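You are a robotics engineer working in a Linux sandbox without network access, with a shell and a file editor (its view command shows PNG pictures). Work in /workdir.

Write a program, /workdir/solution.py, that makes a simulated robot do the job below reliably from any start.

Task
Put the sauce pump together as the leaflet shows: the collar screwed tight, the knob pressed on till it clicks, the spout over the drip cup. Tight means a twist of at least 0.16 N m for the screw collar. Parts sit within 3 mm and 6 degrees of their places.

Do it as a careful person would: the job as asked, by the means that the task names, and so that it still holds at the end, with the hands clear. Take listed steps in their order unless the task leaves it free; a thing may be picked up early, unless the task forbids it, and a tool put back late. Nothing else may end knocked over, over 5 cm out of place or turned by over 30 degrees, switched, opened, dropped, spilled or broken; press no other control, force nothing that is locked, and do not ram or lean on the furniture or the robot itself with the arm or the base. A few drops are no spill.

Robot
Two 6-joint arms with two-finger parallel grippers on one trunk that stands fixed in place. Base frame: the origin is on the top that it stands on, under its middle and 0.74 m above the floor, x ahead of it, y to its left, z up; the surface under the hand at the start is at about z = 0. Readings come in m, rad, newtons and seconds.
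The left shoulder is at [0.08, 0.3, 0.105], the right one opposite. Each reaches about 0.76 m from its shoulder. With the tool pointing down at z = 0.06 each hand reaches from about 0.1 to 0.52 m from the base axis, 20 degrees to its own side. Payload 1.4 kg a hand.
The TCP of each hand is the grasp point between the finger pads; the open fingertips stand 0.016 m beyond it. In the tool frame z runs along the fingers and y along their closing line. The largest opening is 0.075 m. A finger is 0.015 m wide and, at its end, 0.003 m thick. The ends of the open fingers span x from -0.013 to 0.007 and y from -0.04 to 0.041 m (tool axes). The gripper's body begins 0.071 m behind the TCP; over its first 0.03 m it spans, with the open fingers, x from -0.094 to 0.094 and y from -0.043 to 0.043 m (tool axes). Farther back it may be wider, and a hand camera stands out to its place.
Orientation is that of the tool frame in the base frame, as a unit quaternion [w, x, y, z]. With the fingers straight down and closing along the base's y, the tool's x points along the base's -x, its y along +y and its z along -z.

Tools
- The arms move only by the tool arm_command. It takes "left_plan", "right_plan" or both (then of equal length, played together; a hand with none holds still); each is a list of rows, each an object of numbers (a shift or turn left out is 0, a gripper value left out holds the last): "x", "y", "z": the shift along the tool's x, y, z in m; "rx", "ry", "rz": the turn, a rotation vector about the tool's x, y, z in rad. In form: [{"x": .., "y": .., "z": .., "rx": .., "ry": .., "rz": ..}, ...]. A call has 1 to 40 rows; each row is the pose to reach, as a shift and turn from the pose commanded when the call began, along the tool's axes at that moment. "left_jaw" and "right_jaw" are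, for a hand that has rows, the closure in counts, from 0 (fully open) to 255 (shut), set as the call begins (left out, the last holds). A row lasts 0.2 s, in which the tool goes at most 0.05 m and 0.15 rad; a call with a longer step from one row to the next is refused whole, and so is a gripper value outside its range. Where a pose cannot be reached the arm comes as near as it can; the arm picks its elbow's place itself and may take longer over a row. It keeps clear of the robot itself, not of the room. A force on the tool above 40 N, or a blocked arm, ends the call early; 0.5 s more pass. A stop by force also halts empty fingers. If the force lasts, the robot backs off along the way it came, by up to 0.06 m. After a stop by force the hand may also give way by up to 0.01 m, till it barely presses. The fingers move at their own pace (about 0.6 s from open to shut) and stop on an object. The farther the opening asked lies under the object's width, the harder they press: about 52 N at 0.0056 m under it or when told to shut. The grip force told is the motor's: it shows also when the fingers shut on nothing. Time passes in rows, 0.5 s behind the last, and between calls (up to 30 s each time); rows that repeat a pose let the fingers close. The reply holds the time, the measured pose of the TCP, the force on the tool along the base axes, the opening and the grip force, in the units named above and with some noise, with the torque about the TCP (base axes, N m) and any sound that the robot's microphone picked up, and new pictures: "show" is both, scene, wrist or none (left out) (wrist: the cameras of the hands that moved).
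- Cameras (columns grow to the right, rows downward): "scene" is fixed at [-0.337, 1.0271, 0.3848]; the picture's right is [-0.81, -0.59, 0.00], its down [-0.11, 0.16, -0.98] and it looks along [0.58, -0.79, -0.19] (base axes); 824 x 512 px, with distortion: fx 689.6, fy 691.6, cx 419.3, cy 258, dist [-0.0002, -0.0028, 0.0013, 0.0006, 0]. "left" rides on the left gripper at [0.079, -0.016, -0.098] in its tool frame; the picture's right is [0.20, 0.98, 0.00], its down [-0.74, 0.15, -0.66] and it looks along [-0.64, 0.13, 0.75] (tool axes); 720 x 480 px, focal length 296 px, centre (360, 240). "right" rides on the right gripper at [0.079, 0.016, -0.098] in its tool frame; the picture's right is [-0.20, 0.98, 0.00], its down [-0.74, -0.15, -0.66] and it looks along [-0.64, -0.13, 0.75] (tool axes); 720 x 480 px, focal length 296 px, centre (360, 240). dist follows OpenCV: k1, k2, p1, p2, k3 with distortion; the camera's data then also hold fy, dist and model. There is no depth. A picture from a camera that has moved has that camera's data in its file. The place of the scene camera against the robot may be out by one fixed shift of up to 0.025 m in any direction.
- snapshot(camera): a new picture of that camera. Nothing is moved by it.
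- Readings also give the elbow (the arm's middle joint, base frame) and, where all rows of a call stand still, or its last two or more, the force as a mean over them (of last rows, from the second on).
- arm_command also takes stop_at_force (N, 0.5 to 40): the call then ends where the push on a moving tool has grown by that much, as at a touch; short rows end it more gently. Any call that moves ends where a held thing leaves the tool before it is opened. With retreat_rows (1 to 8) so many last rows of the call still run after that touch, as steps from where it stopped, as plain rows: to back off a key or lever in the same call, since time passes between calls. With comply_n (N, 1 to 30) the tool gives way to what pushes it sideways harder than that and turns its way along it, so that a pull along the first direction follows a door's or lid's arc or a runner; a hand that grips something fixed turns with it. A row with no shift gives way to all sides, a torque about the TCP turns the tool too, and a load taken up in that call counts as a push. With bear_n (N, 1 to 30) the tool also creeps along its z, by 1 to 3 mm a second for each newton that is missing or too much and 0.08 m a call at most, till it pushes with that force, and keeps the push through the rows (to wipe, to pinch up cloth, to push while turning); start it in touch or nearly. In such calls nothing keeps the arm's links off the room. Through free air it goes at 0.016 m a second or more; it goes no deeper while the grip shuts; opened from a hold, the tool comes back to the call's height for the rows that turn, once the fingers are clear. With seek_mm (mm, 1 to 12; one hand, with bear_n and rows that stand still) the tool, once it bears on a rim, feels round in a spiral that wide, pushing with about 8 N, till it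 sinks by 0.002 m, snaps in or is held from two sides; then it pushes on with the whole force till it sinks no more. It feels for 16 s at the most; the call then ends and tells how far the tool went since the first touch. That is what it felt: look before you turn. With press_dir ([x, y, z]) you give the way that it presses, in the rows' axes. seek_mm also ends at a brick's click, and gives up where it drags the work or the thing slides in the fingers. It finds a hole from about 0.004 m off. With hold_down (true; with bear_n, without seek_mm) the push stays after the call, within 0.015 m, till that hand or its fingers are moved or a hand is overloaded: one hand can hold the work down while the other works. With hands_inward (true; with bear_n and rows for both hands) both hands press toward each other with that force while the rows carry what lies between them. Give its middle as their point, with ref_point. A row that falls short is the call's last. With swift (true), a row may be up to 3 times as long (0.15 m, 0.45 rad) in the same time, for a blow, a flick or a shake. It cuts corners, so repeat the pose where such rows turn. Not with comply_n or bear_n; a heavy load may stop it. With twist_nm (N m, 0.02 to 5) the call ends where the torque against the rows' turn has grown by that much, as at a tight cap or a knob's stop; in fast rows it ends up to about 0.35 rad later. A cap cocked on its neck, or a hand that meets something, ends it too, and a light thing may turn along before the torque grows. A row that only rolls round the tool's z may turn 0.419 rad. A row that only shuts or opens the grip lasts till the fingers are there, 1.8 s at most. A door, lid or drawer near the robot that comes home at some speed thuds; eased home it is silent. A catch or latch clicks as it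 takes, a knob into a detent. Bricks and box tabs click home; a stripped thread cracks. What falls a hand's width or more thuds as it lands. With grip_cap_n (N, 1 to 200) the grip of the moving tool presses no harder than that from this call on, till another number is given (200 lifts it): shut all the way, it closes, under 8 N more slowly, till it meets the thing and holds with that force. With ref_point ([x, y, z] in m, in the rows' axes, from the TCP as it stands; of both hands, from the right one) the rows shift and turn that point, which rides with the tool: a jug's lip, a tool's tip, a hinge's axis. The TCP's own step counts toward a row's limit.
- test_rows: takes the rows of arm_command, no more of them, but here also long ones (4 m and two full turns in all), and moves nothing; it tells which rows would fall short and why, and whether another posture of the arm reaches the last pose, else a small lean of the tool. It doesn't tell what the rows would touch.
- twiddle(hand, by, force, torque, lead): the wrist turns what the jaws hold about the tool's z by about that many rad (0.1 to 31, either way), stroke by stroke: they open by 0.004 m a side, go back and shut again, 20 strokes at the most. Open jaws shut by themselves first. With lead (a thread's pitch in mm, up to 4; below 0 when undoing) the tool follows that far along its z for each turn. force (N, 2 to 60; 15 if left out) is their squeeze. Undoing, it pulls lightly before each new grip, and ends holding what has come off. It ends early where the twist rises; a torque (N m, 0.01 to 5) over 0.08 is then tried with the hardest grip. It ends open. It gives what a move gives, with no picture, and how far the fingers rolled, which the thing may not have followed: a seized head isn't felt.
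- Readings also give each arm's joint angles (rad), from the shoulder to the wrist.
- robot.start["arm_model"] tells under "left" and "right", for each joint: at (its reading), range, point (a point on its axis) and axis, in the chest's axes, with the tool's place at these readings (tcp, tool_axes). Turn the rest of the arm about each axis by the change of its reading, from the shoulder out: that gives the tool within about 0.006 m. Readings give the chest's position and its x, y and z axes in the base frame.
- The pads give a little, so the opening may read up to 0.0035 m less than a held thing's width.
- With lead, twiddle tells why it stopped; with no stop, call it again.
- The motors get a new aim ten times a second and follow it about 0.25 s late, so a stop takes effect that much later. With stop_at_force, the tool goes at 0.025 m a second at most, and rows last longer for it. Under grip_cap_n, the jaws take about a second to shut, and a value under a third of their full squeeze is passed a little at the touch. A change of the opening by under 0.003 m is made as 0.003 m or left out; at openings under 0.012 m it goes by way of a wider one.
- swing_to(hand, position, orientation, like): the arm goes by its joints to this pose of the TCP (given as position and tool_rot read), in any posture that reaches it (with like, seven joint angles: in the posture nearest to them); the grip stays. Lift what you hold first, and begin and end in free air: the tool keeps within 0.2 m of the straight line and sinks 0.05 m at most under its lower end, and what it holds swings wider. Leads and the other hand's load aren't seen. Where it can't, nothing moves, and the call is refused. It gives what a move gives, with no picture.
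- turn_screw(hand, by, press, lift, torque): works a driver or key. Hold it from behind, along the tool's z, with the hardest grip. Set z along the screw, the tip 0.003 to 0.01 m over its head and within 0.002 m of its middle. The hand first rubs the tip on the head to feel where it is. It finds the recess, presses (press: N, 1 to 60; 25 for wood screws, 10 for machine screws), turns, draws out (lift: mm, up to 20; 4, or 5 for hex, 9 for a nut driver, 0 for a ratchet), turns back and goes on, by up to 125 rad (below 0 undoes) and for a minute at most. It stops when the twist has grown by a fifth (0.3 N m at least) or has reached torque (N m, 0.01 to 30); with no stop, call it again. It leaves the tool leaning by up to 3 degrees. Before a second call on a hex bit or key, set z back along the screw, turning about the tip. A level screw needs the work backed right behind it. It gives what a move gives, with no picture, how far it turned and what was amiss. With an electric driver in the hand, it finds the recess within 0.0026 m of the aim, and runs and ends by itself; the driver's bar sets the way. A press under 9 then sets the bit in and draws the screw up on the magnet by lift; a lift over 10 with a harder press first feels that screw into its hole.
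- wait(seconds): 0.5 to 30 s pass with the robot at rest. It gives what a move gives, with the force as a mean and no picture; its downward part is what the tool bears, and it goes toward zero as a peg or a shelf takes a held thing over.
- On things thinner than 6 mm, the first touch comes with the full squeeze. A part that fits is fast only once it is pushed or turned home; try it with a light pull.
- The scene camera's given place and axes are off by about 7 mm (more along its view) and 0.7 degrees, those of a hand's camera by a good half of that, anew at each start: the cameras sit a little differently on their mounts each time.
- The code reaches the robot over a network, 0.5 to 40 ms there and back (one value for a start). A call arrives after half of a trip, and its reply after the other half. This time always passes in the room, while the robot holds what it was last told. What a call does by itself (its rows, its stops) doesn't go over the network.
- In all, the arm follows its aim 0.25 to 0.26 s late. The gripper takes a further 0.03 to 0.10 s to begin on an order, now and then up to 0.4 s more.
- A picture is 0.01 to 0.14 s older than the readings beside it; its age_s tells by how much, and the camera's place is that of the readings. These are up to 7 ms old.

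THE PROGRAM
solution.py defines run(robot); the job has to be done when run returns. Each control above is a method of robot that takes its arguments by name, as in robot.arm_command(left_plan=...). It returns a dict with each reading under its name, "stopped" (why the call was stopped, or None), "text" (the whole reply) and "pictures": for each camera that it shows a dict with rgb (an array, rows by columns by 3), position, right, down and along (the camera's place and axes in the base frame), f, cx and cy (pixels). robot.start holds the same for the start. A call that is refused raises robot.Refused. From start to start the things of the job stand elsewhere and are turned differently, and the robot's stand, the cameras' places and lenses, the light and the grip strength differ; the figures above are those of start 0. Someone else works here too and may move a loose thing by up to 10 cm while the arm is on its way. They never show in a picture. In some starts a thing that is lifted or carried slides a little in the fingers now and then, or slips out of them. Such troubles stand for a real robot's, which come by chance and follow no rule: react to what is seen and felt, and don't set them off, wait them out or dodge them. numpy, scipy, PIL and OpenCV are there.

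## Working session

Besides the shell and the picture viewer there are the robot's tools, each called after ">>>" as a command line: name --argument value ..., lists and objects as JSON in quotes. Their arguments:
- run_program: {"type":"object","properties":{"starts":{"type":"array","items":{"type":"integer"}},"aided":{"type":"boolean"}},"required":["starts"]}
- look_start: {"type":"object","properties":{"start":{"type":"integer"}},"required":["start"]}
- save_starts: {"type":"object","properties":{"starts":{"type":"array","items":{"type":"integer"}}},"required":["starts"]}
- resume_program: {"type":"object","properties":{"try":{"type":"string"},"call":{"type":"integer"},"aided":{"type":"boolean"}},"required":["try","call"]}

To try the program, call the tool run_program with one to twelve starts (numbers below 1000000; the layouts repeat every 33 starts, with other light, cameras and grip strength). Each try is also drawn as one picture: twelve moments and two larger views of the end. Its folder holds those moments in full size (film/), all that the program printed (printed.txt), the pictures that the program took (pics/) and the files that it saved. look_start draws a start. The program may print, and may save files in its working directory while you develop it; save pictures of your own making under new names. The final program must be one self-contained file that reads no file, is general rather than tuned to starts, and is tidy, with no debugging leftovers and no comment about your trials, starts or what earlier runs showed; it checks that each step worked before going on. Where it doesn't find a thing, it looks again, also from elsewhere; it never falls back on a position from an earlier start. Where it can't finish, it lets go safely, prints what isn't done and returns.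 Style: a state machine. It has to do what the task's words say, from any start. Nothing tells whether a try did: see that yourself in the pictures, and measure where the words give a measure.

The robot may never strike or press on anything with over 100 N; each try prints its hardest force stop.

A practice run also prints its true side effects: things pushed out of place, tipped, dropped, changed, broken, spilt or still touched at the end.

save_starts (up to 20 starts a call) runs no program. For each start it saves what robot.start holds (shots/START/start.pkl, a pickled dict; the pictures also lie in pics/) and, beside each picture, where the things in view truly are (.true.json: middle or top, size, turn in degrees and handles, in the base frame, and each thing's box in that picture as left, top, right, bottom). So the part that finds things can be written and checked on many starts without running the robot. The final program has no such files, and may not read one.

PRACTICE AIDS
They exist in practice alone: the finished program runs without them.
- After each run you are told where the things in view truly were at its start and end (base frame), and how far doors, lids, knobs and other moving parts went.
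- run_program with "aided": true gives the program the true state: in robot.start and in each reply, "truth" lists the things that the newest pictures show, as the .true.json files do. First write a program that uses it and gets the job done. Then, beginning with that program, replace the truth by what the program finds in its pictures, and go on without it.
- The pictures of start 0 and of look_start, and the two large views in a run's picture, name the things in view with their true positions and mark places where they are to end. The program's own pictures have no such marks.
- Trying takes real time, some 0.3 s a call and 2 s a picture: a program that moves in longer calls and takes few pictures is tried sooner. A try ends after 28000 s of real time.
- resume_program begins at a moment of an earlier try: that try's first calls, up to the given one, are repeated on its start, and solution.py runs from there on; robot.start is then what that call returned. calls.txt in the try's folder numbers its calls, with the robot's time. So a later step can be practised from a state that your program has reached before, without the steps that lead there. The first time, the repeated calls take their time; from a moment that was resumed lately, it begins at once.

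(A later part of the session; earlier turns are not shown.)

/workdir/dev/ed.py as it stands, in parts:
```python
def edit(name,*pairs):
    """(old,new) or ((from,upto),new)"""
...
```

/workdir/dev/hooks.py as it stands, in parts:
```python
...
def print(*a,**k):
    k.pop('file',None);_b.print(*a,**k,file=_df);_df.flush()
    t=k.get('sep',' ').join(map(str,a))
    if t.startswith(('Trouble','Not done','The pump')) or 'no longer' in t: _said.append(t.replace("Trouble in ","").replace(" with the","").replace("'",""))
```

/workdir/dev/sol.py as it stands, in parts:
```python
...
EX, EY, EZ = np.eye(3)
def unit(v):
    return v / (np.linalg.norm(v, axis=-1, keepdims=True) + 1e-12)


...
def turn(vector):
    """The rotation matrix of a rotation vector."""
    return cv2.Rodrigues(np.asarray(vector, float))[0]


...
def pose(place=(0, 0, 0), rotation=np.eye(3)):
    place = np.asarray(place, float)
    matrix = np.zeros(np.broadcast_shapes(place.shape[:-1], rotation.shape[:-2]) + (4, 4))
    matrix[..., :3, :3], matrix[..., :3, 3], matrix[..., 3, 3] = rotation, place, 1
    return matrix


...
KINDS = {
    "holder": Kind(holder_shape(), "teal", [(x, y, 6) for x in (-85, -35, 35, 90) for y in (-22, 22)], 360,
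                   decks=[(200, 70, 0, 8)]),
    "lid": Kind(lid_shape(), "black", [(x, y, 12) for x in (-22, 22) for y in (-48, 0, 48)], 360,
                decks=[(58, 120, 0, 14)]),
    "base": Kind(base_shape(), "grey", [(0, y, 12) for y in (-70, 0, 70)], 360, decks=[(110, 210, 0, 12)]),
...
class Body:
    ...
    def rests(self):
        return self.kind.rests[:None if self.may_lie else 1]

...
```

```bash
cd /workdir/dev; cat src/k_job.py
```

```text
# ---------------------------------------------------------------------------
# The job: a state machine. Each state is a method that returns the next one.
# ---------------------------------------------------------------------------

SURVEYS = [
    [(0, 0.25, 0.27, 28, 0), (-25, 0.25, 0.27, 28, 0), (-50, 0.25, 0.27, 28, 0), (-74, 0.24, 0.27, 28, 0),
     (-80, 0.3, 0.23, 22, -105), (-72, 0.22, 0.225, 18, -80), (-50, 0.22, 0.225, 18, -55),
     (-45, 0.28, 0.23, 22, 70), (-35, 0.33, 0.25, 30, 35, 12), (-28, 0.22, 0.225, 18, -85),
     (0, 0.22, 0.225, 18, -110), (-3, 0.28, 0.23, 22, -78), (-3, 0.22, 0.225, 18, -45)],
    [(18, 0.22, 0.225, 18, -80), (40, 0.22, 0.225, 18, -80), (65, 0.22, 0.225, 18, -80), (70, 0.23, 0.27, 28, 0),
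     (45, 0.23, 0.27, 28, 0), (20, 0.25, 0.27, 28, 0), (-12, 0.3, 0.25, 28, -25), (-38, 0.3, 0.25, 28, -30),
     (-62, 0.3, 0.25, 28, -25), (-85, 0.27, 0.25, 28, -50), (-65, 0.28, 0.225, 20, 50), (-20, 0.25, 0.225, 20, 95),
     (5, 0.26, 0.225, 20, 60)],
]
FEELERS = [(0, 0, 0), (0, 0, 0), (1, 0, 0), (-1, 0, 0), (0, 1, 2), (0, -1, -2), (2, 0, -2), (-2, 0, 2)]
STEEPEST = {"collar": 25 * DEG, "knob": 33 * DEG}
TIGHT = 0.26
MOST_TURNS = 6
TRIES = 14


class Job:
    def __init__(self, robot):
        self.hands = Hands(robot)
        self.belief, self.driver, self.room = self.hands.belief, self.hands.driver, self.hands.room
        self.bodies, self.planner = self.belief.bodies, Planner(self.belief, self.room)
        self.steps, self.faults, self.surveys, self.pictures = list(STEPS), [], 0, []
        self.plan = self.goal = self.free_force = None
        self.start_step()

    step = property(lambda self: self.steps[0])
    part = property(lambda self: self.bodies[self.step.name])
    arm = property(lambda self: self.plan.arm)

    def start_step(self):
        self.tries, self.misfits, self.fastenings, self.failed_plans = 0, 0, 0, []
        self.placed = self.fast = False
        self.twists, self.turned = [0.1], 0.0

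    def run(self):
        rescues = {self.approach: self.back_away, self.grasp: self.back_away, self.lift: self.take_up,
                   self.carry: self.take_up, self.insert: self.take_up, self.take_up: self.take_up,
                   self.screw: self.release, self.regrip: self.release, self.press: self.release,
                   self.release: self.release, self.check: self.back_away, self.back_away: self.back_away,
                   self.inspect: self.finish, self.give_up: self.finish, self.finish: None}
        state = self.begin
        while state is not None:
            print(f"{self.driver.reply['clock']:.0f} #{self.driver.robot.n} {state.__name__}")  # dbg
            try:
                state = state()
            except (Trouble, np.linalg.LinAlgError) as trouble:
                print(f"Trouble in '{state.__name__}'" + (f" with the {self.step.name}" if self.steps else ""), trouble, sep=": ")
                state = rescues.get(state, self.survey)
                self.tries += 3 if state == self.survey else 1
                if self.tries >= TRIES and state not in (None, self.finish):
                    state = self.give_up

    # Finding things

    def begin(self):
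        for arm in self.belief.arms.values():
            self.hands.rise(arm)
        return self.survey

    def survey(self):
        """Look over the table, and find in the pictures what is not yet found."""
        for arm in self.belief.arms.values():
            for bearing, *entry in SURVEYS[self.surveys % len(SURVEYS)] if self.belief.held(arm) is None else ():
                q = ring_posture(arm, bearing + self.surveys // len(SURVEYS) * 7 % 22, *entry)
                if self.hands.clear(arm, q[None], arm.opening, 0.015)[0]:
                    with contextlib.suppress(NoWay):
                        self.hands.travel(arm, q)
                        self.hands.look(arm)
                        self.pictures.append(self.hands.picture)
        if not self.surveys:
            self.belief.calibrate(self.pictures)
        self.surveys, self.pictures = self.surveys + 1, self.pictures[-40:]
        for body in self.hands.missing():
            body.pose = None
        search, base = Search(self.belief, self.pictures), self.bodies["base"]
        for body in self.bodies.values():
            if body.pose is None:
                search.find(body, *((base.world()[:2, 3], 0.55) if base.known() else (np.zeros(2), 1.0)))
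        self.room.open_up()
        print("  missing", [body.name for body in self.bodies.values() if not body.known()])  # dbg
        return self.survey if self.surveys == 1 and len(self.belief.known()) < len(self.bodies) else self.resume

    def find_again(self):
        """Look for a thing that seems to have left its place, first round that place."""
        body, self.pictures, seen = self.hands.missing()[0], [], []
        place = middle_of(body) * [1, 1, 0]
        for fits in self.hands.look_round(place + 0.02 * EZ, 0.12, 6, body):
            self.pictures.append(self.hands.picture)
            seen.append(fits[body].good)
            if seen == [True, True]:
                return self.resume
        body.pose = None
        if not Search(self.belief, self.pictures).find(body, place[:2], 0.16):
            return self.survey
        print("  found", body.name, (middle_of(body) - place) / MM, body.world()[:3, 2])  # dbg
        self.room.open_up()
        return self.resume

    def resume(self):
        if self.hands.missing():
            return self.find_again
        if not (self.part.known() and self.bodies["base"].known()):
            raise Trouble("it is not found" if self.bodies["base"].known() else "the base is not found")
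        return self.carry if isinstance(self.part.carrier, Arm) else self.choose

    # Taking a part

    def choose(self):
        """Pick the hand and the grip for the next part."""
        plans = self.planner.fastenings(self.step) if self.placed else self.planner.plans(self.step)
        self.pictures, self.misfits, self.hands.wariness = [], 0, WARINESS
        if not plans:
            raise Trouble("no hand can bring it in")
        self.plan = min(plans, key=lambda plan: plan.cost + sum(map(plan.like, self.failed_plans)))
        print(f"  {self.step.name} {self.arm.side} cost {self.plan.cost:.1f} tilt {np.arccos(-self.grip()[2, 2]) / DEG:.0f} relay {self.plan.relay is not None}")  # dbg
        return self.approach

    def grip(self):
        return self.part.world() @ self.plan.twin @ self.plan.grip

    def standoff(self):
        return self.grip() @ pose(-STANDOFF * EZ)

    def approach(self):
        """Look at the part from close by, then bring the open fingers before it."""
        arm, part = self.arm, self.part
        self.hands.make_way(arm, self.standoff())
        top = moved(part.world(), np.concatenate(part.shape.hulls))[:, 2].max()
        self.hands.come_near(arm, self.standoff(), self.grip()[:3, 2], spare(self.plan.width), part, top + 0.035)
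        self.hands.watch(arm, part)
        self.hands.align(arm, self.standoff, self.grip()[:3, 2], part, 1.3 * MM)
        return self.grasp

    def grasp(self):
        """Bring the fingers round the part and shut them."""
        arm, part = self.arm, self.part
        self.hands.slide(arm, self.grip(), speed=0.05)
        for _ in range(3):
            self.hands.look(arm)
            miss = step_between(arm.world(), self.grip())
            print("   at grip", miss[:3] / MM, miss[3:] / DEG, self.hands.last)  # dbg
            if np.abs(miss[:3]).max() < 1.5 * MM:
                break
            self.hands.slide(arm, self.grip())
        self.driver.stay(arm, 3, opening=0.0, grip_cap_n=self.step.squeeze)
        print(f"   opening {arm.opening / MM:.1f} of {self.plan.width / MM:.1f}", self.driver.reply[f"{arm.side}_grasp_force"])  # dbg
        if not -5 * MM < arm.opening - self.plan.width < 2.5 * MM:
            raise Trouble("the fingers did not shut on it")
        self.belief.hand_over(part, arm)
        self.belief.centre(part, (self.plan.twin @ self.plan.grip)[:3, 3])
        if self.placed:
            self.goal = Goal(self.bodies[self.step.carrier], self.step.seat, self.plan.twin)
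            return self.fastening()
        self.goal = None
        return self.lift

    def lift(self):
        self.hands.slide(self.arm, shifted(self.arm.world(), self.planner.rise(self.step, self.part.world()) * EZ), speed=0.05)
        self.hands.watch(self.arm, self.part)
        print("   held", step_between(inverse(self.plan.twin @ self.plan.grip), self.part.pose) / np.repeat([MM, DEG], 3), self.hands.last)  # dbg
        return self.carry

    # Putting it in

    def tool_for(self, height):
        return self.goal.place(height) @ inverse(self.part.pose)

    def hover(self):
        return self.tool_for(self.goal.gates[0] + HOVER)

    def height(self):
        return self.goal.height(self.part)

    def carry(self):
        """Bring the part over its seat or, if that does not work from this grip, over a place to put it down."""
        arm, part = self.arm, self.part
        for put_down in (False, True):
            if put_down or self.misfits == 2:
                self.plan.relay = self.planner.spot(arm, self.step, self.plan)
            goals = self.planner.goals(arm, self.step, self.plan)
            for self.goal in (goals[2 * self.misfits:] + goals)[:4]:
                with contextlib.suppress(NoWay):
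                    self.hands.make_way(arm, self.hover())
                    self.hands.come_near(arm, self.hover(), -EZ, None, self.goal.carrier or part)
                    self.hands.watch(arm, self.goal.carrier or part)
                    return self.insert
        self.goal = None
        raise Trouble("no way to its place")

    def lower(self, height, speed, straight=False):
        """Move the part to some height. Tells how hard it then bears on something."""
        arm = self.arm
        tool = shifted(arm.world(), (height - self.height()) * EZ) if straight else self.tool_for(height)
        try:
            self.hands.slide(arm, tool, NO_WRENCH, speed, stop_at_force=15)
        except Stopped as stop:
            print("   ", stop)  # dbg
            return np.inf
        place, home = self.part.world(), self.goal.place(self.height())  # dbg
        print(f"   to {height / MM:.1f}: {self.height() / MM:.1f}", (place - home)[:2, 3] / MM, turn_vector(place[:3, :3] @ home[:3, :3].T) / DEG, f"{self.driver.force(arm)[2] - self.free_force:.1f} N")  # dbg
        return self.driver.force(arm)[2] - self.free_force

    def sink(self, height, speed):
        """Lower the part in short steps until it is under some height or is borne. Tells whether it is far enough."""
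        lowest, stalls = self.goal.floor - (15 * MM if self.goal.bears else MM), 0
        while self.height() > height and stalls < 2:
            before = self.height()
            force = self.lower(max(before - 4 * MM, lowest), speed, straight=True)
            stalls = 2 if force > 11 else (stalls + 1 + (force > 4.5)) * (before - self.height() < 1.2 * MM)
        return self.height() < max(height, self.goal.floor + 2.8 * MM)

    def descend(self):
        """Bring the part slowly through each narrow opening under it. Tells whether it has come all the way."""
        arm, goal = self.arm, self.goal
        for gate in goal.gates[goal.gates < self.height()]:
            if gate == goal.gates[0]:
                self.hands.align(arm, self.hover, -EZ, self.part, 0.6 * MM)
                self.free_force = self.driver.force(arm)[2]
            elif self.lower(gate + 6 * MM, 0.015) > 11:
                return False
            else:
                self.hands.look(arm)
                self.lower(gate + 4 * MM, 0.008)
            self.lower(max(gate + 1.5 * MM, goal.floor), 0.005, straight=True)
            if not self.sink(max(gate - 2 * MM, goal.floor + MM), 0.003):
                return False
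            self.hands.look(arm)
            print(f"   seen {self.height() / MM:.1f}", self.hands.last)  # dbg
        if self.height() > goal.floor + 8 * MM and self.lower(goal.floor + 4 * MM, 0.012) > 11:
            return False
        return self.sink(goal.floor + (-12 * MM if goal.bears else MM), 0.005)

    def insert(self):
        """Lower the part until it is borne or may be let go. Where it bears too early, try a little aside."""
        arm, goal, self.driver.heard = self.arm, self.goal, ""
        sight = about(EZ, np.arctan2(*(self.part.world() - arm.camera_at(arm.joints()))[1::-1, 3]))
        for along, across, askew in FEELERS:
            goal.aside, goal.askew = sight @ [along, across, 0] * 0.9 * MM, askew * DEG
            if self.descend() or goal.carrier is None:
                self.placed = self.plan.relay is None and self.step.rest > 0
                upright_enough = self.placed and arm.world()[2, 2] < -np.cos(STEEPEST[self.step.name])
                return self.fastening() if upright_enough else self.release
            self.lower(goal.gates[goal.gates > self.height() - 8 * MM].min(initial=goal.gates[0]) + 9 * MM, 0.02, True)
            self.jolted()
        self.misfits += 1
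        raise Trouble("it does not go in")

    def fastening(self):
        return self.screw if self.step.name == "collar" else self.press

    def bear(self, tool, force, speed):
        """Go to a tool pose at whatever height the part allows, and push the part down with some force."""
        arm = self.arm
        self.hands.slide(arm, shifted(tool, (arm.world() - tool)[2, 3] * EZ), push(-force * EZ, self.part.world()[:3, 3]), speed)

    def screw(self):
        """One stroke clockwise, in short turns after each of which the twist is read."""
        arm, part = self.arm, self.part
        end, other_end = self.planner.sweep(arm, part, spare(self.plan.width))
        start, axis, angle, wound = arm.world(), part.world(), 0.0, 0.0
        while not self.fast and angle > end:
            idle = min(np.percentile(self.twists, 30), 0.2)
            short = min(3 * DEG if self.twists[-1] > idle + 0.07 else 10 * DEG, angle - end)
            angle, self.turned = angle - short, self.turned + short
            self.bear(spun(start, axis, angle), 5, 0.08)
            self.twists.append(self.driver.twist(arm))
            wound += short * (self.twists[-1] > idle + 0.15)
            self.fast = min(self.twists[-2:]) > idle + TIGHT or self.twists[-1] > idle + 1.4 * TIGHT or wound > 45 * DEG
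        self.bear(arm.world(), 0, 0.05)
        self.hands.look(arm)
        print(f"   {self.turned / DEG:.0f} deg, z {self.height() / MM:.1f}", np.array(self.twists[-int(-angle / (7 * DEG)) - 4:]), self.hands.last)  # dbg
        if self.fast and self.height() > 3.5 * MM:
            self.fast = False
            for angle in np.arange(angle, other_end, 20 * DEG):
                self.bear(spun(start, axis, angle), 3, 0.08)
            raise Trouble("it has jammed on its thread")
        if self.turned > MOST_TURNS * 2 * np.pi:
            self.turned = 0.0
            raise Trouble("its thread does not take")
        return self.release if self.fast else self.regrip

    def regrip(self):
        """Let go of the collar and turn the hand back round it."""
        arm, part = self.arm, self.part
        self.let_go(upright(0, 0, self.height(), yaw_of(inverse(self.goal.home()) @ part.world())), 1.0)
        back = self.planner.sweep(arm, part, arm.opening)[1]
        self.driver.follow(arm, arm.joints_for(spun(arm.world(), part.world(), np.linspace(0, back, 12)[1:])), 0.8)
        self.plan.twin = upright(0, 0, 0, back) @ self.plan.twin
        return self.grasp

    def press(self):
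        """Push the knob down ever harder until it clicks, then ease off."""
        arm, start, force = self.arm, self.arm.world(), 2
        while not self.clicked() and force < 34:
            before = self.height()
            self.bear(start, force, 0.02)
            place, home = self.part.world(), self.goal.place(self.height())  # dbg
            print(f"   press {force} z {self.height() / MM:.1f}", (place - home)[:2, 3] / MM, turn_vector(place[:3, :3] @ home[:3, :3].T) / DEG, self.driver.force(arm), self.driver.heard)  # dbg
            force += 2 * (before - self.height() < 0.6 * MM)
        for force in np.arange(force - 4, 0, -4):
            self.bear(start, force, 0.02)
        self.hands.slide(arm, shifted(start, -self.step.rest * self.clicked() * EZ), NO_WRENCH, 0.015)
        return self.release

    def clicked(self):
        return any(sound in self.driver.heard for sound in ("snap", "click"))

    def jolted(self):
        """What is put together has been touched, and may have moved."""
        self.belief.loosen(self.bodies["base"], spread([0.7, 0.7, 0.02], [0.02, 0.02, 0.4]))
        for step in STEPS[:len(STEPS) - len(self.steps)]:
            self.belief.jolted(self.bodies[step.name], step.seat, step.play)

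    def let_go(self, over_seat, vagueness=0.0):
        """Open the fingers; the part is then taken to be on its seat, or so far over it."""
        self.hands.slide(self.arm, self.arm.world(), NO_WRENCH)
        self.hands.open(self.arm, self.plan.width)
        self.jolted()
        self.belief.put(self.part, self.goal.carrier, self.goal.seat @ over_seat,
                        self.step.play + spread([0, 0, vagueness], 0))

    def release(self):
        self.fast = self.fast or (self.placed and self.part.name == "knob" and self.clicked())
        if self.part.carrier is self.arm:
            loose = self.placed and not self.fast
            self.let_go(pose(self.height() * loose * EZ), 1.0 * loose)
        self.hands.back_out(self.arm)
        return self.check

    # Checking

    def off_seat(self, body, seat):
        """Whether a part is farther from its seat than its play explains."""
        miss = np.abs(step_between(seat, body.pose))
        return (miss > np.r_[[3.5 * MM] * 3, [6 * DEG] * 2, 6 * DEG if body.kind.period else np.inf]).any()

    def seen_on_seat(self):
        """Whether the part shows on its seat; the ball and the spring show only down the barrel."""
        part = self.part
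        seen = self.hands.look(self.arm, part)[part].good
        print("   seated", step_between(self.goal.seat, part.pose) / np.repeat([MM, DEG], 3), self.hands.last, self.driver.heard)  # dbg
        if part.name in ("ball", "spring") and not seen:
            shares = self.hands.colours_in(self.bodies["barrel"])
            print("   peek", shares and {k: round(float(v), 2) for k, v in shares.items()}, self.hands.last)  # dbg
            return shares is None or (shares["red"] > 0.05 if part.name == "ball" else shares["grey"] + shares["pale"] > 0.01)
        return seen or self.fast or any(fits[part].quality > 0.15 and fits[part].count > 30
                                        for fits in self.hands.look_round(middle_of(part), 0.03, 4, part))

    def check(self):
        """See that the part is where it was to go."""
        part, goal = self.part, self.goal
        if self.plan.relay is not None:
            self.hands.watch(self.arm, part)
            return self.choose
        if not self.seen_on_seat():
            self.lose()
            raise Trouble("it is not on its seat")
        loose = self.placed and not self.fast
        if not self.fast and self.off_seat(part, shifted(goal.seat, loose * np.clip(self.height(), 0, self.step.rest) * EZ)):
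            self.placed = False
            raise Trouble("it does not sit right")
        self.fastenings += loose
        if not loose or self.fastenings > 3:
            print(f"The {part.name} is on, but it does not get fast." if loose else f"The {part.name} is in place.")
            self.faults += [part.name] * loose
            self.steps.pop(0)
            self.start_step()
        if self.steps and self.step.name == STOP: return None  # dbg
        return self.resume if self.steps else self.inspect

    def inspect(self):
        """A last look at the whole pump."""
        bodies = [self.bodies[step.name] for step in STEPS]
        for _ in self.hands.look_round(middle_of(self.bodies["lid"]), 0.08, 2, *bodies):
            print("   ", self.hands.last)  # dbg
        for step, body in zip(STEPS, bodies):
            print("   ", body.name, step_between(step.seat, body.pose) / np.repeat([MM, DEG], 3))  # dbg
            if self.off_seat(body, step.seat):
                print(f"The {body.name} no longer sits right.")
                self.faults.append(body.name)
        return self.finish

    # Getting out of trouble

    def lose(self):
        """The part has fallen, and may lie on its side."""
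        self.belief.hand_over(self.part, None)
        self.part.misses, self.part.may_lie, self.placed = 2, True, False

    def back_away(self):
        """Take the empty hand away from the part, which is then tried in another way."""
        if self.arm.opening < spare(self.plan.width) - 4 * MM:
            self.hands.open(self.arm, self.plan.width)
        self.hands.back_out(self.arm)
        self.failed_plans.append(self.plan)
        return self.resume

    def take_up(self):
        """Lift the part clear and see how it lies in the fingers; if it has left them, look for it."""
        arm = self.arm
        self.driver.stay(arm, 2)
        if arm.opening < EMPTY:
            self.lose()
            return self.back_away
        over_goal = self.goal is not None and np.linalg.norm((self.part.world() - self.goal.place(0))[:2, 3]) < 0.03
        self.hands.shift(arm, (0.03 + (max(self.goal.gates[0] - self.height(), 0) if over_goal else 0)) * EZ)
        if over_goal:
            self.jolted()
        self.driver.pin(arm)
        self.hands.examine(arm)
        return self.resume

    def give_up(self):
        """Put down what a hand holds, on whatever is under it."""
        if self.steps and isinstance(self.part.carrier, Arm):
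            with contextlib.suppress(Trouble):
                down = moved(self.part.world(), np.concatenate(self.part.shape.hulls))[:, 2].min()
                self.hands.shift(self.arm, -down * EZ, 0.02, wrench=NO_WRENCH, stop_at_force=10)
            self.hands.open(self.arm, self.plan.width)
            self.belief.hand_over(self.part, None)
            self.hands.back_out(self.arm)
        return self.finish

    def finish(self):
        """Say how far the job has got, and take the hands away."""
        undone = self.faults + [step.name for step in self.steps]
        print("Not done: " + ", ".join(undone) if undone else "The pump is put together.")
        for arm in self.belief.arms.values():
            self.hands.park(arm)
        return None


def run(robot):
    Job(robot).run()
```

```bash
cd /workdir/dev; cat t_plan.py t_fall.py hooks.py devrun.py mk.py seg.sh logs.py ed.py
```

```text
from logs import *
A=pickle.load(open('layouts.pkl','rb'))
def setup(s):
    T=A[s];B=Belief(pickle.load(open(f'/workdir/shots/{s}/start.pkl','rb')))
    for n,b in B.bodies.items():
        if n in T:
            p=truth_pose(n,T)
            if p is None: p=upright(*T[n]['centre'][:2],0,T[n]['yaw']*DEG)@b.kind.rests[1]
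            B.put(b,None,p,spread(1,1))
    R=Room(B);R.open_up();return B,R,Planner(B,R)
if __name__=='__main__':
  for s in map(int,sys.argv[1:]):
    B,R,P=setup(s);out=[];t=time.time()
    if not B.bodies['base'].known(): continue
    for st in STEPS:
        b=B.bodies[st.name]
        if b.known() and (st.name!='spout' or B.bodies['holder'].known()):
            pl=sorted(P.plans(st),key=lambda p:p.cost)
            if pl:
                p=pl[0];tilt=np.arctan2(-p.grip[2,0],-p.grip[2,2])/DEG
                out.append('%s %s%.1f/%d%s'%(st.name[:3],p.arm.side[0],p.cost,tilt,'*' if p.relay is not None else ''))
            else: out.append(st.name[:3]+' NONE')
        B.put(b,B.bodies[st.carrier],st.seat,spread(1,1))
        if st.rest:
            pl=sorted(P.fastenings(st),key=lambda p:p.cost)
            if pl: p=pl[0];out.append('[%s%.1f/%d]'%(p.arm.side[0],p.cost,np.arctan2(-p.grip[2,0],-p.grip[2,2])/DEG))
            else: out.append('[NONE]')
    print(s,'%ds'%(time.time()-t),' '.join(out),flush=True)
from t_plan import *
rng=np.random.default_rng(1)
for s in map(int,sys.argv[1:]):
    B,R,P=setup(s);out=[];t=time.time()
    if not B.bodies['base'].known(): continue
    for st in STEPS:
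        b=B.bodies[st.name]
        if b.known() and len(b.kind.rests)>1 and (st.name!='spout' or B.bodies['holder'].known()):
            at=b.world()[:2,3]
            for k in range(50):
                p=upright(*(at+rng.normal(size=2)*.05),0,rng.uniform(0,6.3))@b.kind.rests[rng.integers(1,len(b.kind.rests))]
                pts=moved(p,b.shape.points[::10])
                if min(o.shape.distance(moved(inverse(o.world()),pts)).min() for o in B.known() if o is not b)>.005: break
            B.put(b,None,p,spread(1,1));pl=sorted(P.plans(st),key=lambda p:p.cost)
            if pl:
                p=pl[0];tilt=np.arctan2(-p.grip[2,0],-p.grip[2,2])/DEG
                out.append('%s %s%.1f/%d%s'%(st.name[:3],p.arm.side[0],p.cost,tilt,'*' if p.relay is not None else ''))
            else: out.append(st.name[:3]+' NONE')
        B.put(b,B.bodies[st.carrier],st.seat,spread(1,1))
    print(s,'%ds'%(time.time()-t),' '.join(out),flush=True)
import pickle as _pk, time as _time, traceback as _tb, resource as _rs
np.set_printoptions(precision=2,suppress=True,linewidth=170)
cv2.setNumThreads(1)
def _strip(r):
    r=dict(r);r['pictures']={k:{a:b for a,b in p.items() if a!='rgb'} for k,p in r.get('pictures',{}).items()};return r
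class Recorder:
    def __init__(s,robot):
        s._r=robot;s.start=robot.start;s.Refused=robot.Refused;s.f=open('log.pkl','wb');s.n=0;s.truth={};s._put('start',{},robot.start)
    def _put(s,name,k,r):
        _pk.dump((name,k,_strip(r)),s.f);s.f.flush()
        for t in r.get('truth') or []: s.truth[t['name'].split()[-1]]=t
    def __getattr__(s,name):
        def f(**k):
            r=getattr(s._r,name)(**k);s.n+=1;s._put(name,k,r);return r
        return f
import builtins as _b
_df=open('dbg.txt','w');_said=[]
def print(*a,**k):
    k.pop('file',None);_b.print(*a,**k,file=_df);_df.flush()
    t=k.get('sep',' ').join(map(str,a))
    if t.startswith(('Trouble','Not done','The pump')) or 'no longer' in t: _said.append(t.replace("Trouble in ","").replace(" with the","").replace("'",""))
STOP=None
def run(robot):
    t=_time.process_time();job=None
    try: job=_job(robot);job.run()
    except Exception: _tb.print_exc(file=_df);_df.flush();_said.append('CRASH '+_tb.format_exc()[-200:])
    _b.print(' | '.join(k for k,_ in itertools.groupby(_said))[-700:],'(cpu %.0f s, %d MB, %d calls)'%(_time.process_time()-t,_rs.getrusage(0).ru_maxrss//1024,job.driver.robot.n))
import glob,sys
src=''.join(open(f).read() for f in sorted(glob.glob('/workdir/dev/src/*.py'))).rstrip()+'\n'
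open('/workdir/dev/sol.py','w').write(src)
if len(sys.argv)>1:
    if sys.argv[1]=='final': src=''.join(l for l in src.splitlines(True) if not l.rstrip().endswith('# dbg'))
    tail='' if sys.argv[1]=='final' else "\n\nexec(open('/workdir/dev/hooks.py').read())\n"+''.join(open(f'/workdir/dev/{n}.py').read() for n in sys.argv[2:])
    open('/workdir/solution.py','w').write(src+tail)
#!/bin/bash
# seg.sh RUN PATTERN [lines] [which]
f=$(ls -d /workdir/runs/$1* | head -1); p=$f/dbg.txt; [ -f $p ] || p=$f/printed.txt
n=$(grep -n "$2" $p | sed -n "${4:-1}p" | cut -d: -f1); sed -n "$n,+${3:-30}p" $p | cut -c1-${W:-150}
import pickle,glob,json,os,sys,time
from sol import *
np.set_printoptions(precision=2,suppress=True,linewidth=170)
cv2.setNumThreads(1)
def read(run):
    f=open(f'/workdir/runs/{run}/log.pkl','rb');out=[]
    while True:
        try: out.append(pickle.load(f))
        except EOFError: return out
def rgb(path): return cv2.imread(path)[...,::-1].copy()
def tpose(t):
    return upright(t['centre'][0],t['centre'][1],t['foot_top_z'][0],t['yaw']*DEG)
def load(run):
    """belief, pictures, truth"""
    L=read(run);st=L[0][2];B=Belief(st);files=sorted(f for f in glob.glob(f'/workdir/runs/{run}/pics/*.png'))
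    files=[f for f in files if not os.path.basename(f).startswith('000')]
    P=[];T={};k=0
    for name,kw,r in L:
        for t in r.get('truth') or []: T.setdefault(t['name'].split()[-1],t)
        if 'left_position' in r:
            for a in B.arms.values(): a.read(r)
        if name=='snapshot':
            s=kw['camera'];d=dict(r['pictures'][s]);assert files[k].endswith(s+'.png'),files[k];d['rgb']=rgb(files[k]);k+=1
            P.append(Picture(d,B.arms[s]))
    return B,P,T
def draw(im,pic,camera,body,col=(0,255,0),scale=1,screens=(),origin=(0,0)):
    e=Edges(pic,camera,body.shape,body.world(),list(screens),2.5/scale*2)
    for x,y in (e.pixels+.5-origin)*scale: cv2.circle(im,(int(x*4-2),int(y*4-2)),3,col,-1,cv2.LINE_AA,2)
def bright(pic):
    im=pic.rgb[...,::-1].copy();return cv2.convertScaleAbs(im,alpha=140/np.median(im[:150]))
def truth_pose(name,T):
    t=T[name];c=np.array(t['centre']);yaw=t['yaw']*DEG;z=t['foot_top_z'][0]
    if name=='spout':
        if t['tilt']<10:
            p=tpose(t)@pose([0,.0295,0]);p[2,3]=z+.002 if z>.003 else z;return p
    if name=='ball': return pose(c-.008*EZ)
    if name=='spring' and t['tilt']>45:
        return None
    return tpose(t)
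def fitted():
    return {**pickle.load(open('/workdir/dev/fit2_a.pkl','rb')),**pickle.load(open('/workdir/dev/fit2_b.pkl','rb'))}
def crop(pic,camera,body,size,scale,over=True,screens=()):
    c=pic.project(moved(inverse(camera)@body.world(),body.shape.middle[None]))[0];o=np.clip(c-size/2,0,pic.size-size).astype(int)
    im=cv2.resize(bright(pic)[o[1]:o[1]+size,o[0]:o[0]+size],None,fx=scale,fy=scale,interpolation=cv2.INTER_CUBIC)
    if over: draw(im,pic,camera,body,scale=scale,origin=o,screens=screens)
    return im
class Run:
    """saved looks of a run"""
    def __init__(s,run):
        s.dir=glob.glob(f'/workdir/runs/{run}*')[0];s.L=read(os.path.basename(s.dir));s.looks={};f=open(s.dir+'/looks.pkl','rb')
        while True:
            try: x=pickle.load(f);s.looks[x[0]]=x
            except EOFError: break
        st=dict(s.L[0][2]);s.B=Belief(st)
        F=sorted(glob.glob(s.dir+'/pics/*.png'),key=lambda p:int(os.path.basename(p).split('_')[0]))[3:];s.F=dict(zip([k for k,x in enumerate(s.L) if x[0]=='snapshot'],F))
    def at(s,n,after=False):
        _,side,wanted,before,aft=s.looks[n];B=s.B;cov,err,bodies,arms=aft if after else before
        B.restore((before[0].astype(float),err,[(B.bodies.get(c) or B.arms.get(c),p) for c,p in bodies]))
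        for a,x in zip(B.arms.values(),arms): a.reading,a.opening,a.aim,a.sag,a.sides=x
        d=dict(s.L[n][2]['pictures'][side],rgb=rgb(s.F[n]))
        return B,Picture(d,B.arms[side]),wanted
    def truth(s,n): return {t['name'].split()[-1]:t for t in s.L[n][2].get('truth') or []}
    def show(s,n,name=None,size=240,scale=2,over=True,after=True,gain=1.,gamma=1.):
        B,pic,w=s.at(n,after);arm=pic.arm;cam=arm.camera_at(arm.joints());b=B.bodies[name or w[0]]
        im=crop(pic,cam,b,size,scale,False);im=np.uint8(255*np.clip(im/255*gain,0,1)**gamma)
        c=pic.project(moved(inverse(cam)@b.world(),b.shape.middle[None]))[0];o=np.clip(c-size/2,0,pic.size-size).astype(int)
        if over:
            for x in B.known():
                if x.name!='leaflet': draw(im,pic,cam,x,(0,255,0) if x is b else (0,200,255),scale,B.screens(pic,arm.world(),x),o)
        cv2.putText(im,str(n),(4,16),0,.55,(255,255,255),1);return im
def grid(ims,cols,path='/tmp/v/a.jpg'):
    ims=ims+[ims[0]*0]*(-len(ims)%cols);cv2.imwrite(path,np.vstack([np.hstack(ims[k:k+cols]) for k in range(0,len(ims),cols)]),[1,88])
def edit(name,*pairs):
    """(old,new) or ((from,upto),new)"""
    p=f'/workdir/dev/src/{name}.py';s=open(p).read()
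    for a,b in pairs:
        if isinstance(a,tuple):
            i=s.index(a[0]);j=s.index(a[1],i) if a[1] else len(s);s=s[:i]+b+s[j:]
        else:
            assert s.count(a)==1,(name,a,s.count(a));s=s.replace(a,b)
    open(p,'w').write(s)
```

```bash
cd /workdir/dev; cat > x.py <<'E'
from ed import edit
edit('c_models',
(('SIDE = (0.1, 1, 0)','class Kind:'),'''SIDE = (0, 1, 0)


def resting(shape, down):
    """How a shape rests on that face of its hull which looks most nearly in some direction."""
    corners = np.concatenate(shape.hulls)
    faces = ConvexHull(corners).equations[:, :3]
    face = unit(faces[np.argmax(faces @ down)] * [down[0] != 0, 1, 1])
    rotation = turn(unit(np.cross(EZ, face)) * np.arccos(-face[2]))
    return pose(np.r_[-(rotation @ shape.middle)[:2], (corners @ face).max()], rotation)


'''),
('[(0.1, 1, -0.5)]','[(0, 1, -0.5)]'),('[(0.1, 1, -0.1)]','[(0, 1, -0.1)]'),('[(0.1, 1, 0.1)]','[(0, 1, 0.1)]'))
E
python x.py; python mk.py; export OMP_NUM_THREADS=1
python - <<'E'
from sol import *
np.set_printoptions(precision=3,suppress=True)
for n,k in KINDS.items():
    for r in k.rests[1:]: print(n,r[2])
E
(python t_plan.py 0 22 3 & python t_fall.py 1 2 3 4; wait)
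```

```text
knob [ 0.    -0.9    0.436  0.011]
ring [ 0.    -1.     0.     0.013]
collar [ 0.    -1.     0.     0.021]
spout [-0.997  0.     0.081  0.006]
spout [0.997 0.    0.081 0.006]
barrel [ 0.    -0.995  0.098  0.015]
plunger [ 0.    -0.995 -0.098  0.013]
spring [ 0.    -1.     0.     0.011]
1 4s bar NONE spr l3.8/-45 plu NONE col NONE rin NONE kno l2.3/52 spo r12.0/90*
0 8s cup l1.4/7 jar l0.0/7 lid l5.2/7* bar l1.7/22 bal l1.1/14 spr l3.9/-45 plu r0.6/29 col r1.3/29 [l1.2/14] rin r1.8/29 kno l0.4/22 [l1.8/22] spo r6.9/29*
22 7s cup r3.9/22 jar l2.7/7* lid r1.4/7 bar r1.7/22 bal r1.3/14 spr r3.8/-45 plu r0.3/14 col r0.9/22 [r1.2/14] rin r1.6/22 kno r0.5/22 [r1.8/22] spo r5.7/0*
2 11s bar NONE spr r7.2/90 plu r6.1/75 col r2.6/52 rin NONE kno NONE spo r6.1/75
3 7s cup l0.6/0 jar l0.1/7 lid l1.7/14 bar l1.9/22 bal l1.7/22 spr l1.6/37 plu l0.3/22 col l0.9/22 [l1.2/14] rin l2.3/22 kno r1.6/45 [l1.8/22] spo r1.9/29
3 9s bar l5.4/59 spr r3.8/52 plu l6.8/75 col r2.7/52 rin l3.8/-45 kno r3.8/-22* spo l4.3/-45
4 4s bar NONE spr NONE plu NONE col l3.2/-45 rin NONE kno r1.7/29 spo NONE
```

```bash
cd /workdir/dev; cat devrun.py; rm -f resume.txt; python mk.py dev devrun; ls /workdir/runs | tail -8
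```

```text
STOP=None
def run(robot):
    t=_time.process_time();job=None
    try: job=_job(robot);job.run()
    except Exception: _tb.print_exc(file=_df);_df.flush();_said.append('CRASH '+_tb.format_exc()[-200:])
    _b.print(' | '.join(k for k,_ in itertools.groupby(_said))[-700:],'(cpu %.0f s, %d MB, %d calls)'%(_time.process_time()-t,_rs.getrusage(0).ru_maxrss//1024,job.driver.robot.n))
019_start14
019_start3
020_start10
020_start14
020_start19
020_start25
020_start3
020_start8
```

>>> run_program --starts '[3,10,14,8,25,19]' --aided true

```text
start 3: the program crashed; ended at 0 s after 0 calls; force stops 0; side effects: none; picture: runs/021_start3/film.png
truly, at the start (base frame, m): pump base middle [0.335, 0.111, 0.019], turned -83.0 degrees; sauce jar middle [0.367, 0.55, 0.05], turned -100.0 degrees; drip cup middle [0.222, 0.369, 0.01], turned -110.0 degrees; pump lid middle [0.343, 0.36, 0.007], turned 5.0 degrees; pump barrel middle [0.105, 0.451, 0.052], turned -161.0 degrees; valve ball middle [0.467, 0.011, 0.008], turned 36.0 degrees; pump spring middle [0.268, -0.196, 0.031], turned 54.0 degrees; pump plunger middle [0.3, -0.051, 0.043], turned -165.0 degrees; portion ring middle [0.119, 0.168, 0.007], turned 18.0 degrees; pump spout middle [0.375, -0.151, 0.077], turned -86.0 degrees; screw collar middle [0.164, -0.11, 0.009], turned 139.0 degrees; pump knob middle [0.435, -0.255, 0.014], turned -2.0 degrees; drying holder middle [0.388, -0.075, 0.029], turned -86.0 degrees; leaflet middle [0.6, 0.126, 0.133], turned -91.0 degrees
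truly, at the end (base frame, m): pump base middle [0.335, 0.111, 0.019], turned -83.0 degrees; sauce jar middle [0.367, 0.55, 0.05], turned -100.0 degrees; drip cup middle [0.222, 0.369, 0.01], turned -110.0 degrees; pump lid middle [0.343, 0.36, 0.007], turned 5.0 degrees; pump barrel middle [0.105, 0.451, 0.052], turned -161.0 degrees; valve ball middle [0.467, 0.011, 0.008], turned 36.0 degrees; pump spring middle [0.268, -0.196, 0.031], turned 54.0 degrees; pump plunger middle [0.3, -0.051, 0.043], turned -165.0 degrees; portion ring middle [0.119, 0.168, 0.007], turned 18.0 degrees; pump spout middle [0.375, -0.151, 0.077], turned -86.0 degrees; screw collar middle [0.164, -0.11, 0.009], turned 139.0 degrees; pump knob middle [0.435, -0.255, 0.014], turned -2.0 degrees; drying holder middle [0.388, -0.075, 0.029], turned -86.0 degrees; leaflet middle [0.6, 0.126, 0.133], turned -91.0 degrees
Traceback (most recent call last):
  File "solution.py", line 2616, in run
    _b.print(' | '.join(k for k,_ in itertools.groupby(_said))[-700:],'(cpu %.0f s, %d MB, %d calls)'%(_time.process_time()-t,_rs.getrusage(0).ru_maxrss//1024,job.driver.robot.n))
                                                                                                                                                               ^^^^^^^^^^
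AttributeError: 'NoneType' object has no attribute 'driver'

start 10: the program crashed; ended at 0 s after 0 calls; force stops 0; side effects: none; picture: runs/021_start10/film.png
truly, at the start (base frame, m): pump base middle [0.342, 0.039, 0.019], turned 88.0 degrees; sauce jar middle [0.378, 0.386, 0.05], turned -114.0 degrees; drip cup middle [0.166, 0.113, 0.01], turned -132.0 degrees; pump lid middle [0.399, 0.233, 0.007], turned -94.0 degrees; pump barrel middle [0.225, 0.257, 0.052], turned 118.0 degrees; valve ball middle [0.464, 0.165, 0.008], turned 14.0 degrees; pump spring middle [0.42, 0.135, 0.031], turned -14.0 degrees; pump plunger middle [0.519, -0.239, 0.043], turned 122.0 degrees; portion ring middle [0.398, -0.38, 0.007], turned -154.0 degrees; pump spout middle [0.38, -0.292, 0.077], turned -94.0 degrees; screw collar middle [0.135, -0.235, 0.009], turned -93.0 degrees; pump knob middle [0.178, -0.098, 0.014], turned -76.0 degrees; drying holder middle [0.401, -0.218, 0.029], turned -92.0 degrees; leaflet middle [0.602, 0.073, 0.133], turned -89.0 degrees
truly, at the end (base frame, m): pump base middle [0.342, 0.039, 0.019], turned 88.0 degrees; sauce jar middle [0.378, 0.386, 0.05], turned -114.0 degrees; drip cup middle [0.166, 0.113, 0.01], turned -132.0 degrees; pump lid middle [0.399, 0.233, 0.007], turned -94.0 degrees; pump barrel middle [0.225, 0.257, 0.052], turned 118.0 degrees; valve ball middle [0.464, 0.165, 0.008], turned 14.0 degrees; pump spring middle [0.42, 0.135, 0.031], turned -14.0 degrees; pump plunger middle [0.519, -0.239, 0.043], turned 122.0 degrees; portion ring middle [0.398, -0.38, 0.007], turned -154.0 degrees; pump spout middle [0.38, -0.292, 0.077], turned -94.0 degrees; screw collar middle [0.135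, -0.235, 0.009], turned -93.0 degrees; pump knob middle [0.178, -0.098, 0.014], turned -76.0 degrees; drying holder middle [0.401, -0.218, 0.029], turned -92.0 degrees; leaflet middle [0.602, 0.073, 0.133], turned -89.0 degrees
Traceback (most recent call last):
  File "solution.py", line 2616, in run
    _b.print(' | '.join(k for k,_ in itertools.groupby(_said))[-700:],'(cpu %.0f s, %d MB, %d calls)'%(_time.process_time()-t,_rs.getrusage(0).ru_maxrss//1024,job.driver.robot.n))
                                                                                                                                                               ^^^^^^^^^^
AttributeError: 'NoneType' object has no attribute 'driver'

start 14: the program crashed; ended at 0 s after 0 calls; force stops 0; side effects: none; picture: runs/021_start14/film.png
truly, at the start (base frame, m): pump base middle [0.292, 0.187, 0.019], turned -91.0 degrees; sauce jar middle [0.516, 0.499, 0.05], turned -82.0 degrees; drip cup middle [0.157, 0.338, 0.01], turned -36.0 degrees; pump lid middle [0.403, 0.366, 0.007], turned -149.0 degrees; pump barrel middle [0.188, 0.479, 0.052], turned 94.0 degrees; pump plunger middle [0.439, 0.209, 0.043], turned 141.0 degrees; portion ring middle [0.216, -0.081, 0.007], turned -22.0 degrees; pump spout middle [0.369, -0.196, 0.077], turned -90.0 degrees; screw collar middle [0.087, 0.133, 0.009], turned -42.0 degrees; pump knob middle [0.14, -0.176, 0.014], turned 42.0 degrees; drying holder middle [0.386, -0.121, 0.029], turned -90.0 degrees; leaflet middle [0.594, 0.165, 0.133], turned -92.0 degrees
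truly, at the end (base frame, m): pump base middle [0.292, 0.187, 0.019], turned -91.0 degrees; sauce jar middle [0.516, 0.499, 0.05], turned -82.0 degrees; drip cup middle [0.157, 0.338, 0.01], turned -36.0 degrees; pump lid middle [0.403, 0.366, 0.007], turned -149.0 degrees; pump barrel middle [0.188, 0.479, 0.052], turned 94.0 degrees; pump plunger middle [0.439, 0.209, 0.043], turned 141.0 degrees; portion ring middle [0.216, -0.081, 0.007], turned -22.0 degrees; pump spout middle [0.369, -0.196, 0.077], turned -90.0 degrees; screw collar middle [0.087, 0.133, 0.009], turned -42.0 degrees; pump knob middle [0.14, -0.176, 0.014], turned 42.0 degrees; drying holder middle [0.386, -0.121, 0.029], turned -90.0 degrees; leaflet middle [0.594, 0.165, 0.133], turned -92.0 degrees
Traceback (most recent call last):
  File "solution.py", line 2616, in run
    _b.print(' | '.join(k for k,_ in itertools.groupby(_said))[-700:],'(cpu %.0f s, %d MB, %d calls)'%(_time.process_time()-t,_rs.getrusage(0).ru_maxrss//1024,job.driver.robot.n))
                                                                                                                                                               ^^^^^^^^^^
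AttributeError: 'NoneType' object has no attribute 'driver'

start 8: the program crashed; ended at 0 s after 0 calls; force stops 0; side effects: none; picture: runs/021_start8/film.png
truly, at the start (base frame, m): pump base middle [0.254, -0.028, 0.019], turned -6.0 degrees; sauce jar middle [0.326, 0.411, 0.05], turned -23.0 degrees; drip cup middle [0.098, 0.136, 0.01], turned -49.0 degrees; pump lid middle [0.404, 0.206, 0.007], turned 100.0 degrees; pump barrel middle [0.289, 0.215, 0.052], turned 100.0 degrees; valve ball middle [0.327, -0.345, 0.008], turned -6.0 degrees; pump spring middle [0.239, -0.382, 0.031], turned -82.0 degrees; pump plunger middle [0.301, -0.283, 0.043], turned -49.0 degrees; portion ring middle [0.413, -0.359, 0.007], turned -170.0 degrees; pump spout middle [0.416, -0.223, 0.077], turned -129.0 degrees; screw collar middle [0.105, -0.134, 0.009], turned 141.0 degrees; pump knob middle [0.232, -0.239, 0.014], turned -58.0 degrees; drying holder middle [0.433, -0.165, 0.029], turned -93.0 degrees; leaflet middle [0.588, -0.023, 0.133], turned -90.0 degrees
truly, at the end (base frame, m): pump base middle [0.254, -0.028, 0.019], turned -6.0 degrees; sauce jar middle [0.326, 0.411, 0.05], turned -23.0 degrees; drip cup middle [0.098, 0.136, 0.01], turned -49.0 degrees; pump lid middle [0.404, 0.206, 0.007], turned 100.0 degrees; pump barrel middle [0.289, 0.215, 0.052], turned 100.0 degrees; valve ball middle [0.327, -0.345, 0.008], turned -6.0 degrees; pump spring middle [0.239, -0.382, 0.031], turned -82.0 degrees; pump plunger middle [0.301, -0.283, 0.043], turned -49.0 degrees; portion ring middle [0.413, -0.359, 0.007], turned -170.0 degrees; pump spout middle [0.416, -0.223, 0.077], turned -129.0 degrees; screw collar middle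 [0.105, -0.134, 0.009], turned 141.0 degrees; pump knob middle [0.232, -0.239, 0.014], turned -58.0 degrees; drying holder middle [0.433, -0.165, 0.029], turned -93.0 degrees; leaflet middle [0.588, -0.023, 0.133], turned -90.0 degrees
Traceback (most recent call last):
  File "solution.py", line 2616, in run
    _b.print(' | '.join(k for k,_ in itertools.groupby(_said))[-700:],'(cpu %.0f s, %d MB, %d calls)'%(_time.process_time()-t,_rs.getrusage(0).ru_maxrss//1024,job.driver.robot.n))
                                                                                                                                                               ^^^^^^^^^^
AttributeError: 'NoneType' object has no attribute 'driver'

start 25: the program crashed; ended at 0 s after 0 calls; force stops 0; side effects: none; picture: runs/021_start25/film.png
truly, at the start (base frame, m): pump base middle [0.276, 0.047, 0.019], turned -84.0 degrees; sauce jar middle [0.325, 0.415, 0.05], turned -35.0 degrees; drip cup middle [0.301, -0.105, 0.01], turned 136.0 degrees; pump lid middle [0.242, 0.221, 0.007], turned -83.0 degrees; pump barrel middle [0.304, 0.297, 0.052], turned -91.0 degrees; valve ball middle [0.376, -0.129, 0.016], turned -180.0 degrees; pump spring middle [0.431, -0.032, 0.031], turned 173.0 degrees; portion ring middle [0.114, -0.119, 0.007], turned -97.0 degrees; pump spout middle [0.375, -0.291, 0.077], turned -96.0 degrees; screw collar middle [0.214, -0.11, 0.009], turned -104.0 degrees; drying holder middle [0.4, -0.218, 0.029], turned -95.0 degrees; leaflet middle [0.569, 0.086, 0.133], turned -94.0 degrees
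truly, at the end (base frame, m): pump base middle [0.276, 0.047, 0.019], turned -84.0 degrees; sauce jar middle [0.325, 0.415, 0.05], turned -35.0 degrees; drip cup middle [0.301, -0.105, 0.01], turned 136.0 degrees; pump lid middle [0.242, 0.221, 0.007], turned -83.0 degrees; pump barrel middle [0.304, 0.297, 0.052], turned -91.0 degrees; valve ball middle [0.376, -0.129, 0.016], turned -180.0 degrees; pump spring middle [0.431, -0.032, 0.031], turned 173.0 degrees; portion ring middle [0.114, -0.119, 0.007], turned -97.0 degrees; pump spout middle [0.375, -0.291, 0.077], turned -96.0 degrees; screw collar middle [0.214, -0.11, 0.009], turned -104.0 degrees; drying holder middle [0.4, -0.218, 0.029], turned -95.0 degrees; leaflet middle [0.569, 0.086, 0.133], turned -94.0 degrees
Traceback (most recent call last):
  File "solution.py", line 2616, in run
    _b.print(' | '.join(k for k,_ in itertools.groupby(_said))[-700:],'(cpu %.0f s, %d MB, %d calls)'%(_time.process_time()-t,_rs.getrusage(0).ru_maxrss//1024,job.driver.robot.n))
                                                                                                                                                               ^^^^^^^^^^
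AttributeError: 'NoneType' object has no attribute 'driver'

start 19: the program crashed; ended at 0 s after 0 calls; force stops 0; side effects: none; picture: runs/021_start19/film.png
truly, at the start (base frame, m): pump base middle [0.265, -0.164, 0.019], turned -83.0 degrees; sauce jar middle [0.329, 0.15, 0.05], turned 53.0 degrees; drip cup middle [0.104, -0.041, 0.01], turned -112.0 degrees; pump lid middle [0.382, 0.007, 0.007], turned -154.0 degrees; pump barrel middle [0.158, 0.092, 0.052], turned 96.0 degrees; valve ball middle [0.223, -0.419, 0.008], turned 66.0 degrees; pump spring middle [0.474, -0.434, 0.031], turned -11.0 degrees; pump plunger middle [0.332, -0.542, 0.043], turned -30.0 degrees; pump spout middle [0.372, -0.455, 0.077], turned -90.0 degrees; pump knob middle [0.427, -0.145, 0.014], turned -128.0 degrees; drying holder middle [0.39, -0.38, 0.029], turned -90.0 degrees; leaflet middle [0.578, -0.18, 0.133], turned -88.0 degrees
truly, at the end (base frame, m): pump base middle [0.265, -0.164, 0.019], turned -83.0 degrees; sauce jar middle [0.329, 0.15, 0.05], turned 53.0 degrees; drip cup middle [0.104, -0.041, 0.01], turned -112.0 degrees; pump lid middle [0.382, 0.007, 0.007], turned -154.0 degrees; pump barrel middle [0.158, 0.092, 0.052], turned 96.0 degrees; valve ball middle [0.223, -0.419, 0.008], turned 66.0 degrees; pump spring middle [0.474, -0.434, 0.031], turned -11.0 degrees; pump plunger middle [0.332, -0.542, 0.043], turned -30.0 degrees; pump spout middle [0.372, -0.455, 0.077], turned -90.0 degrees; pump knob middle [0.427, -0.145, 0.014], turned -128.0 degrees; drying holder middle [0.39, -0.38, 0.029], turned -90.0 degrees; leaflet middle [0.578, -0.18, 0.133], turned -88.0 degrees
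Traceback (most recent call last):
  File "solution.py", line 2616, in run
    _b.print(' | '.join(k for k,_ in itertools.groupby(_said))[-700:],'(cpu %.0f s, %d MB, %d calls)'%(_time.process_time()-t,_rs.getrusage(0).ru_maxrss//1024,job.driver.robot.n))
                                                                                                                                                               ^^^^^^^^^^
AttributeError: 'NoneType' object has no attribute 'driver'
```

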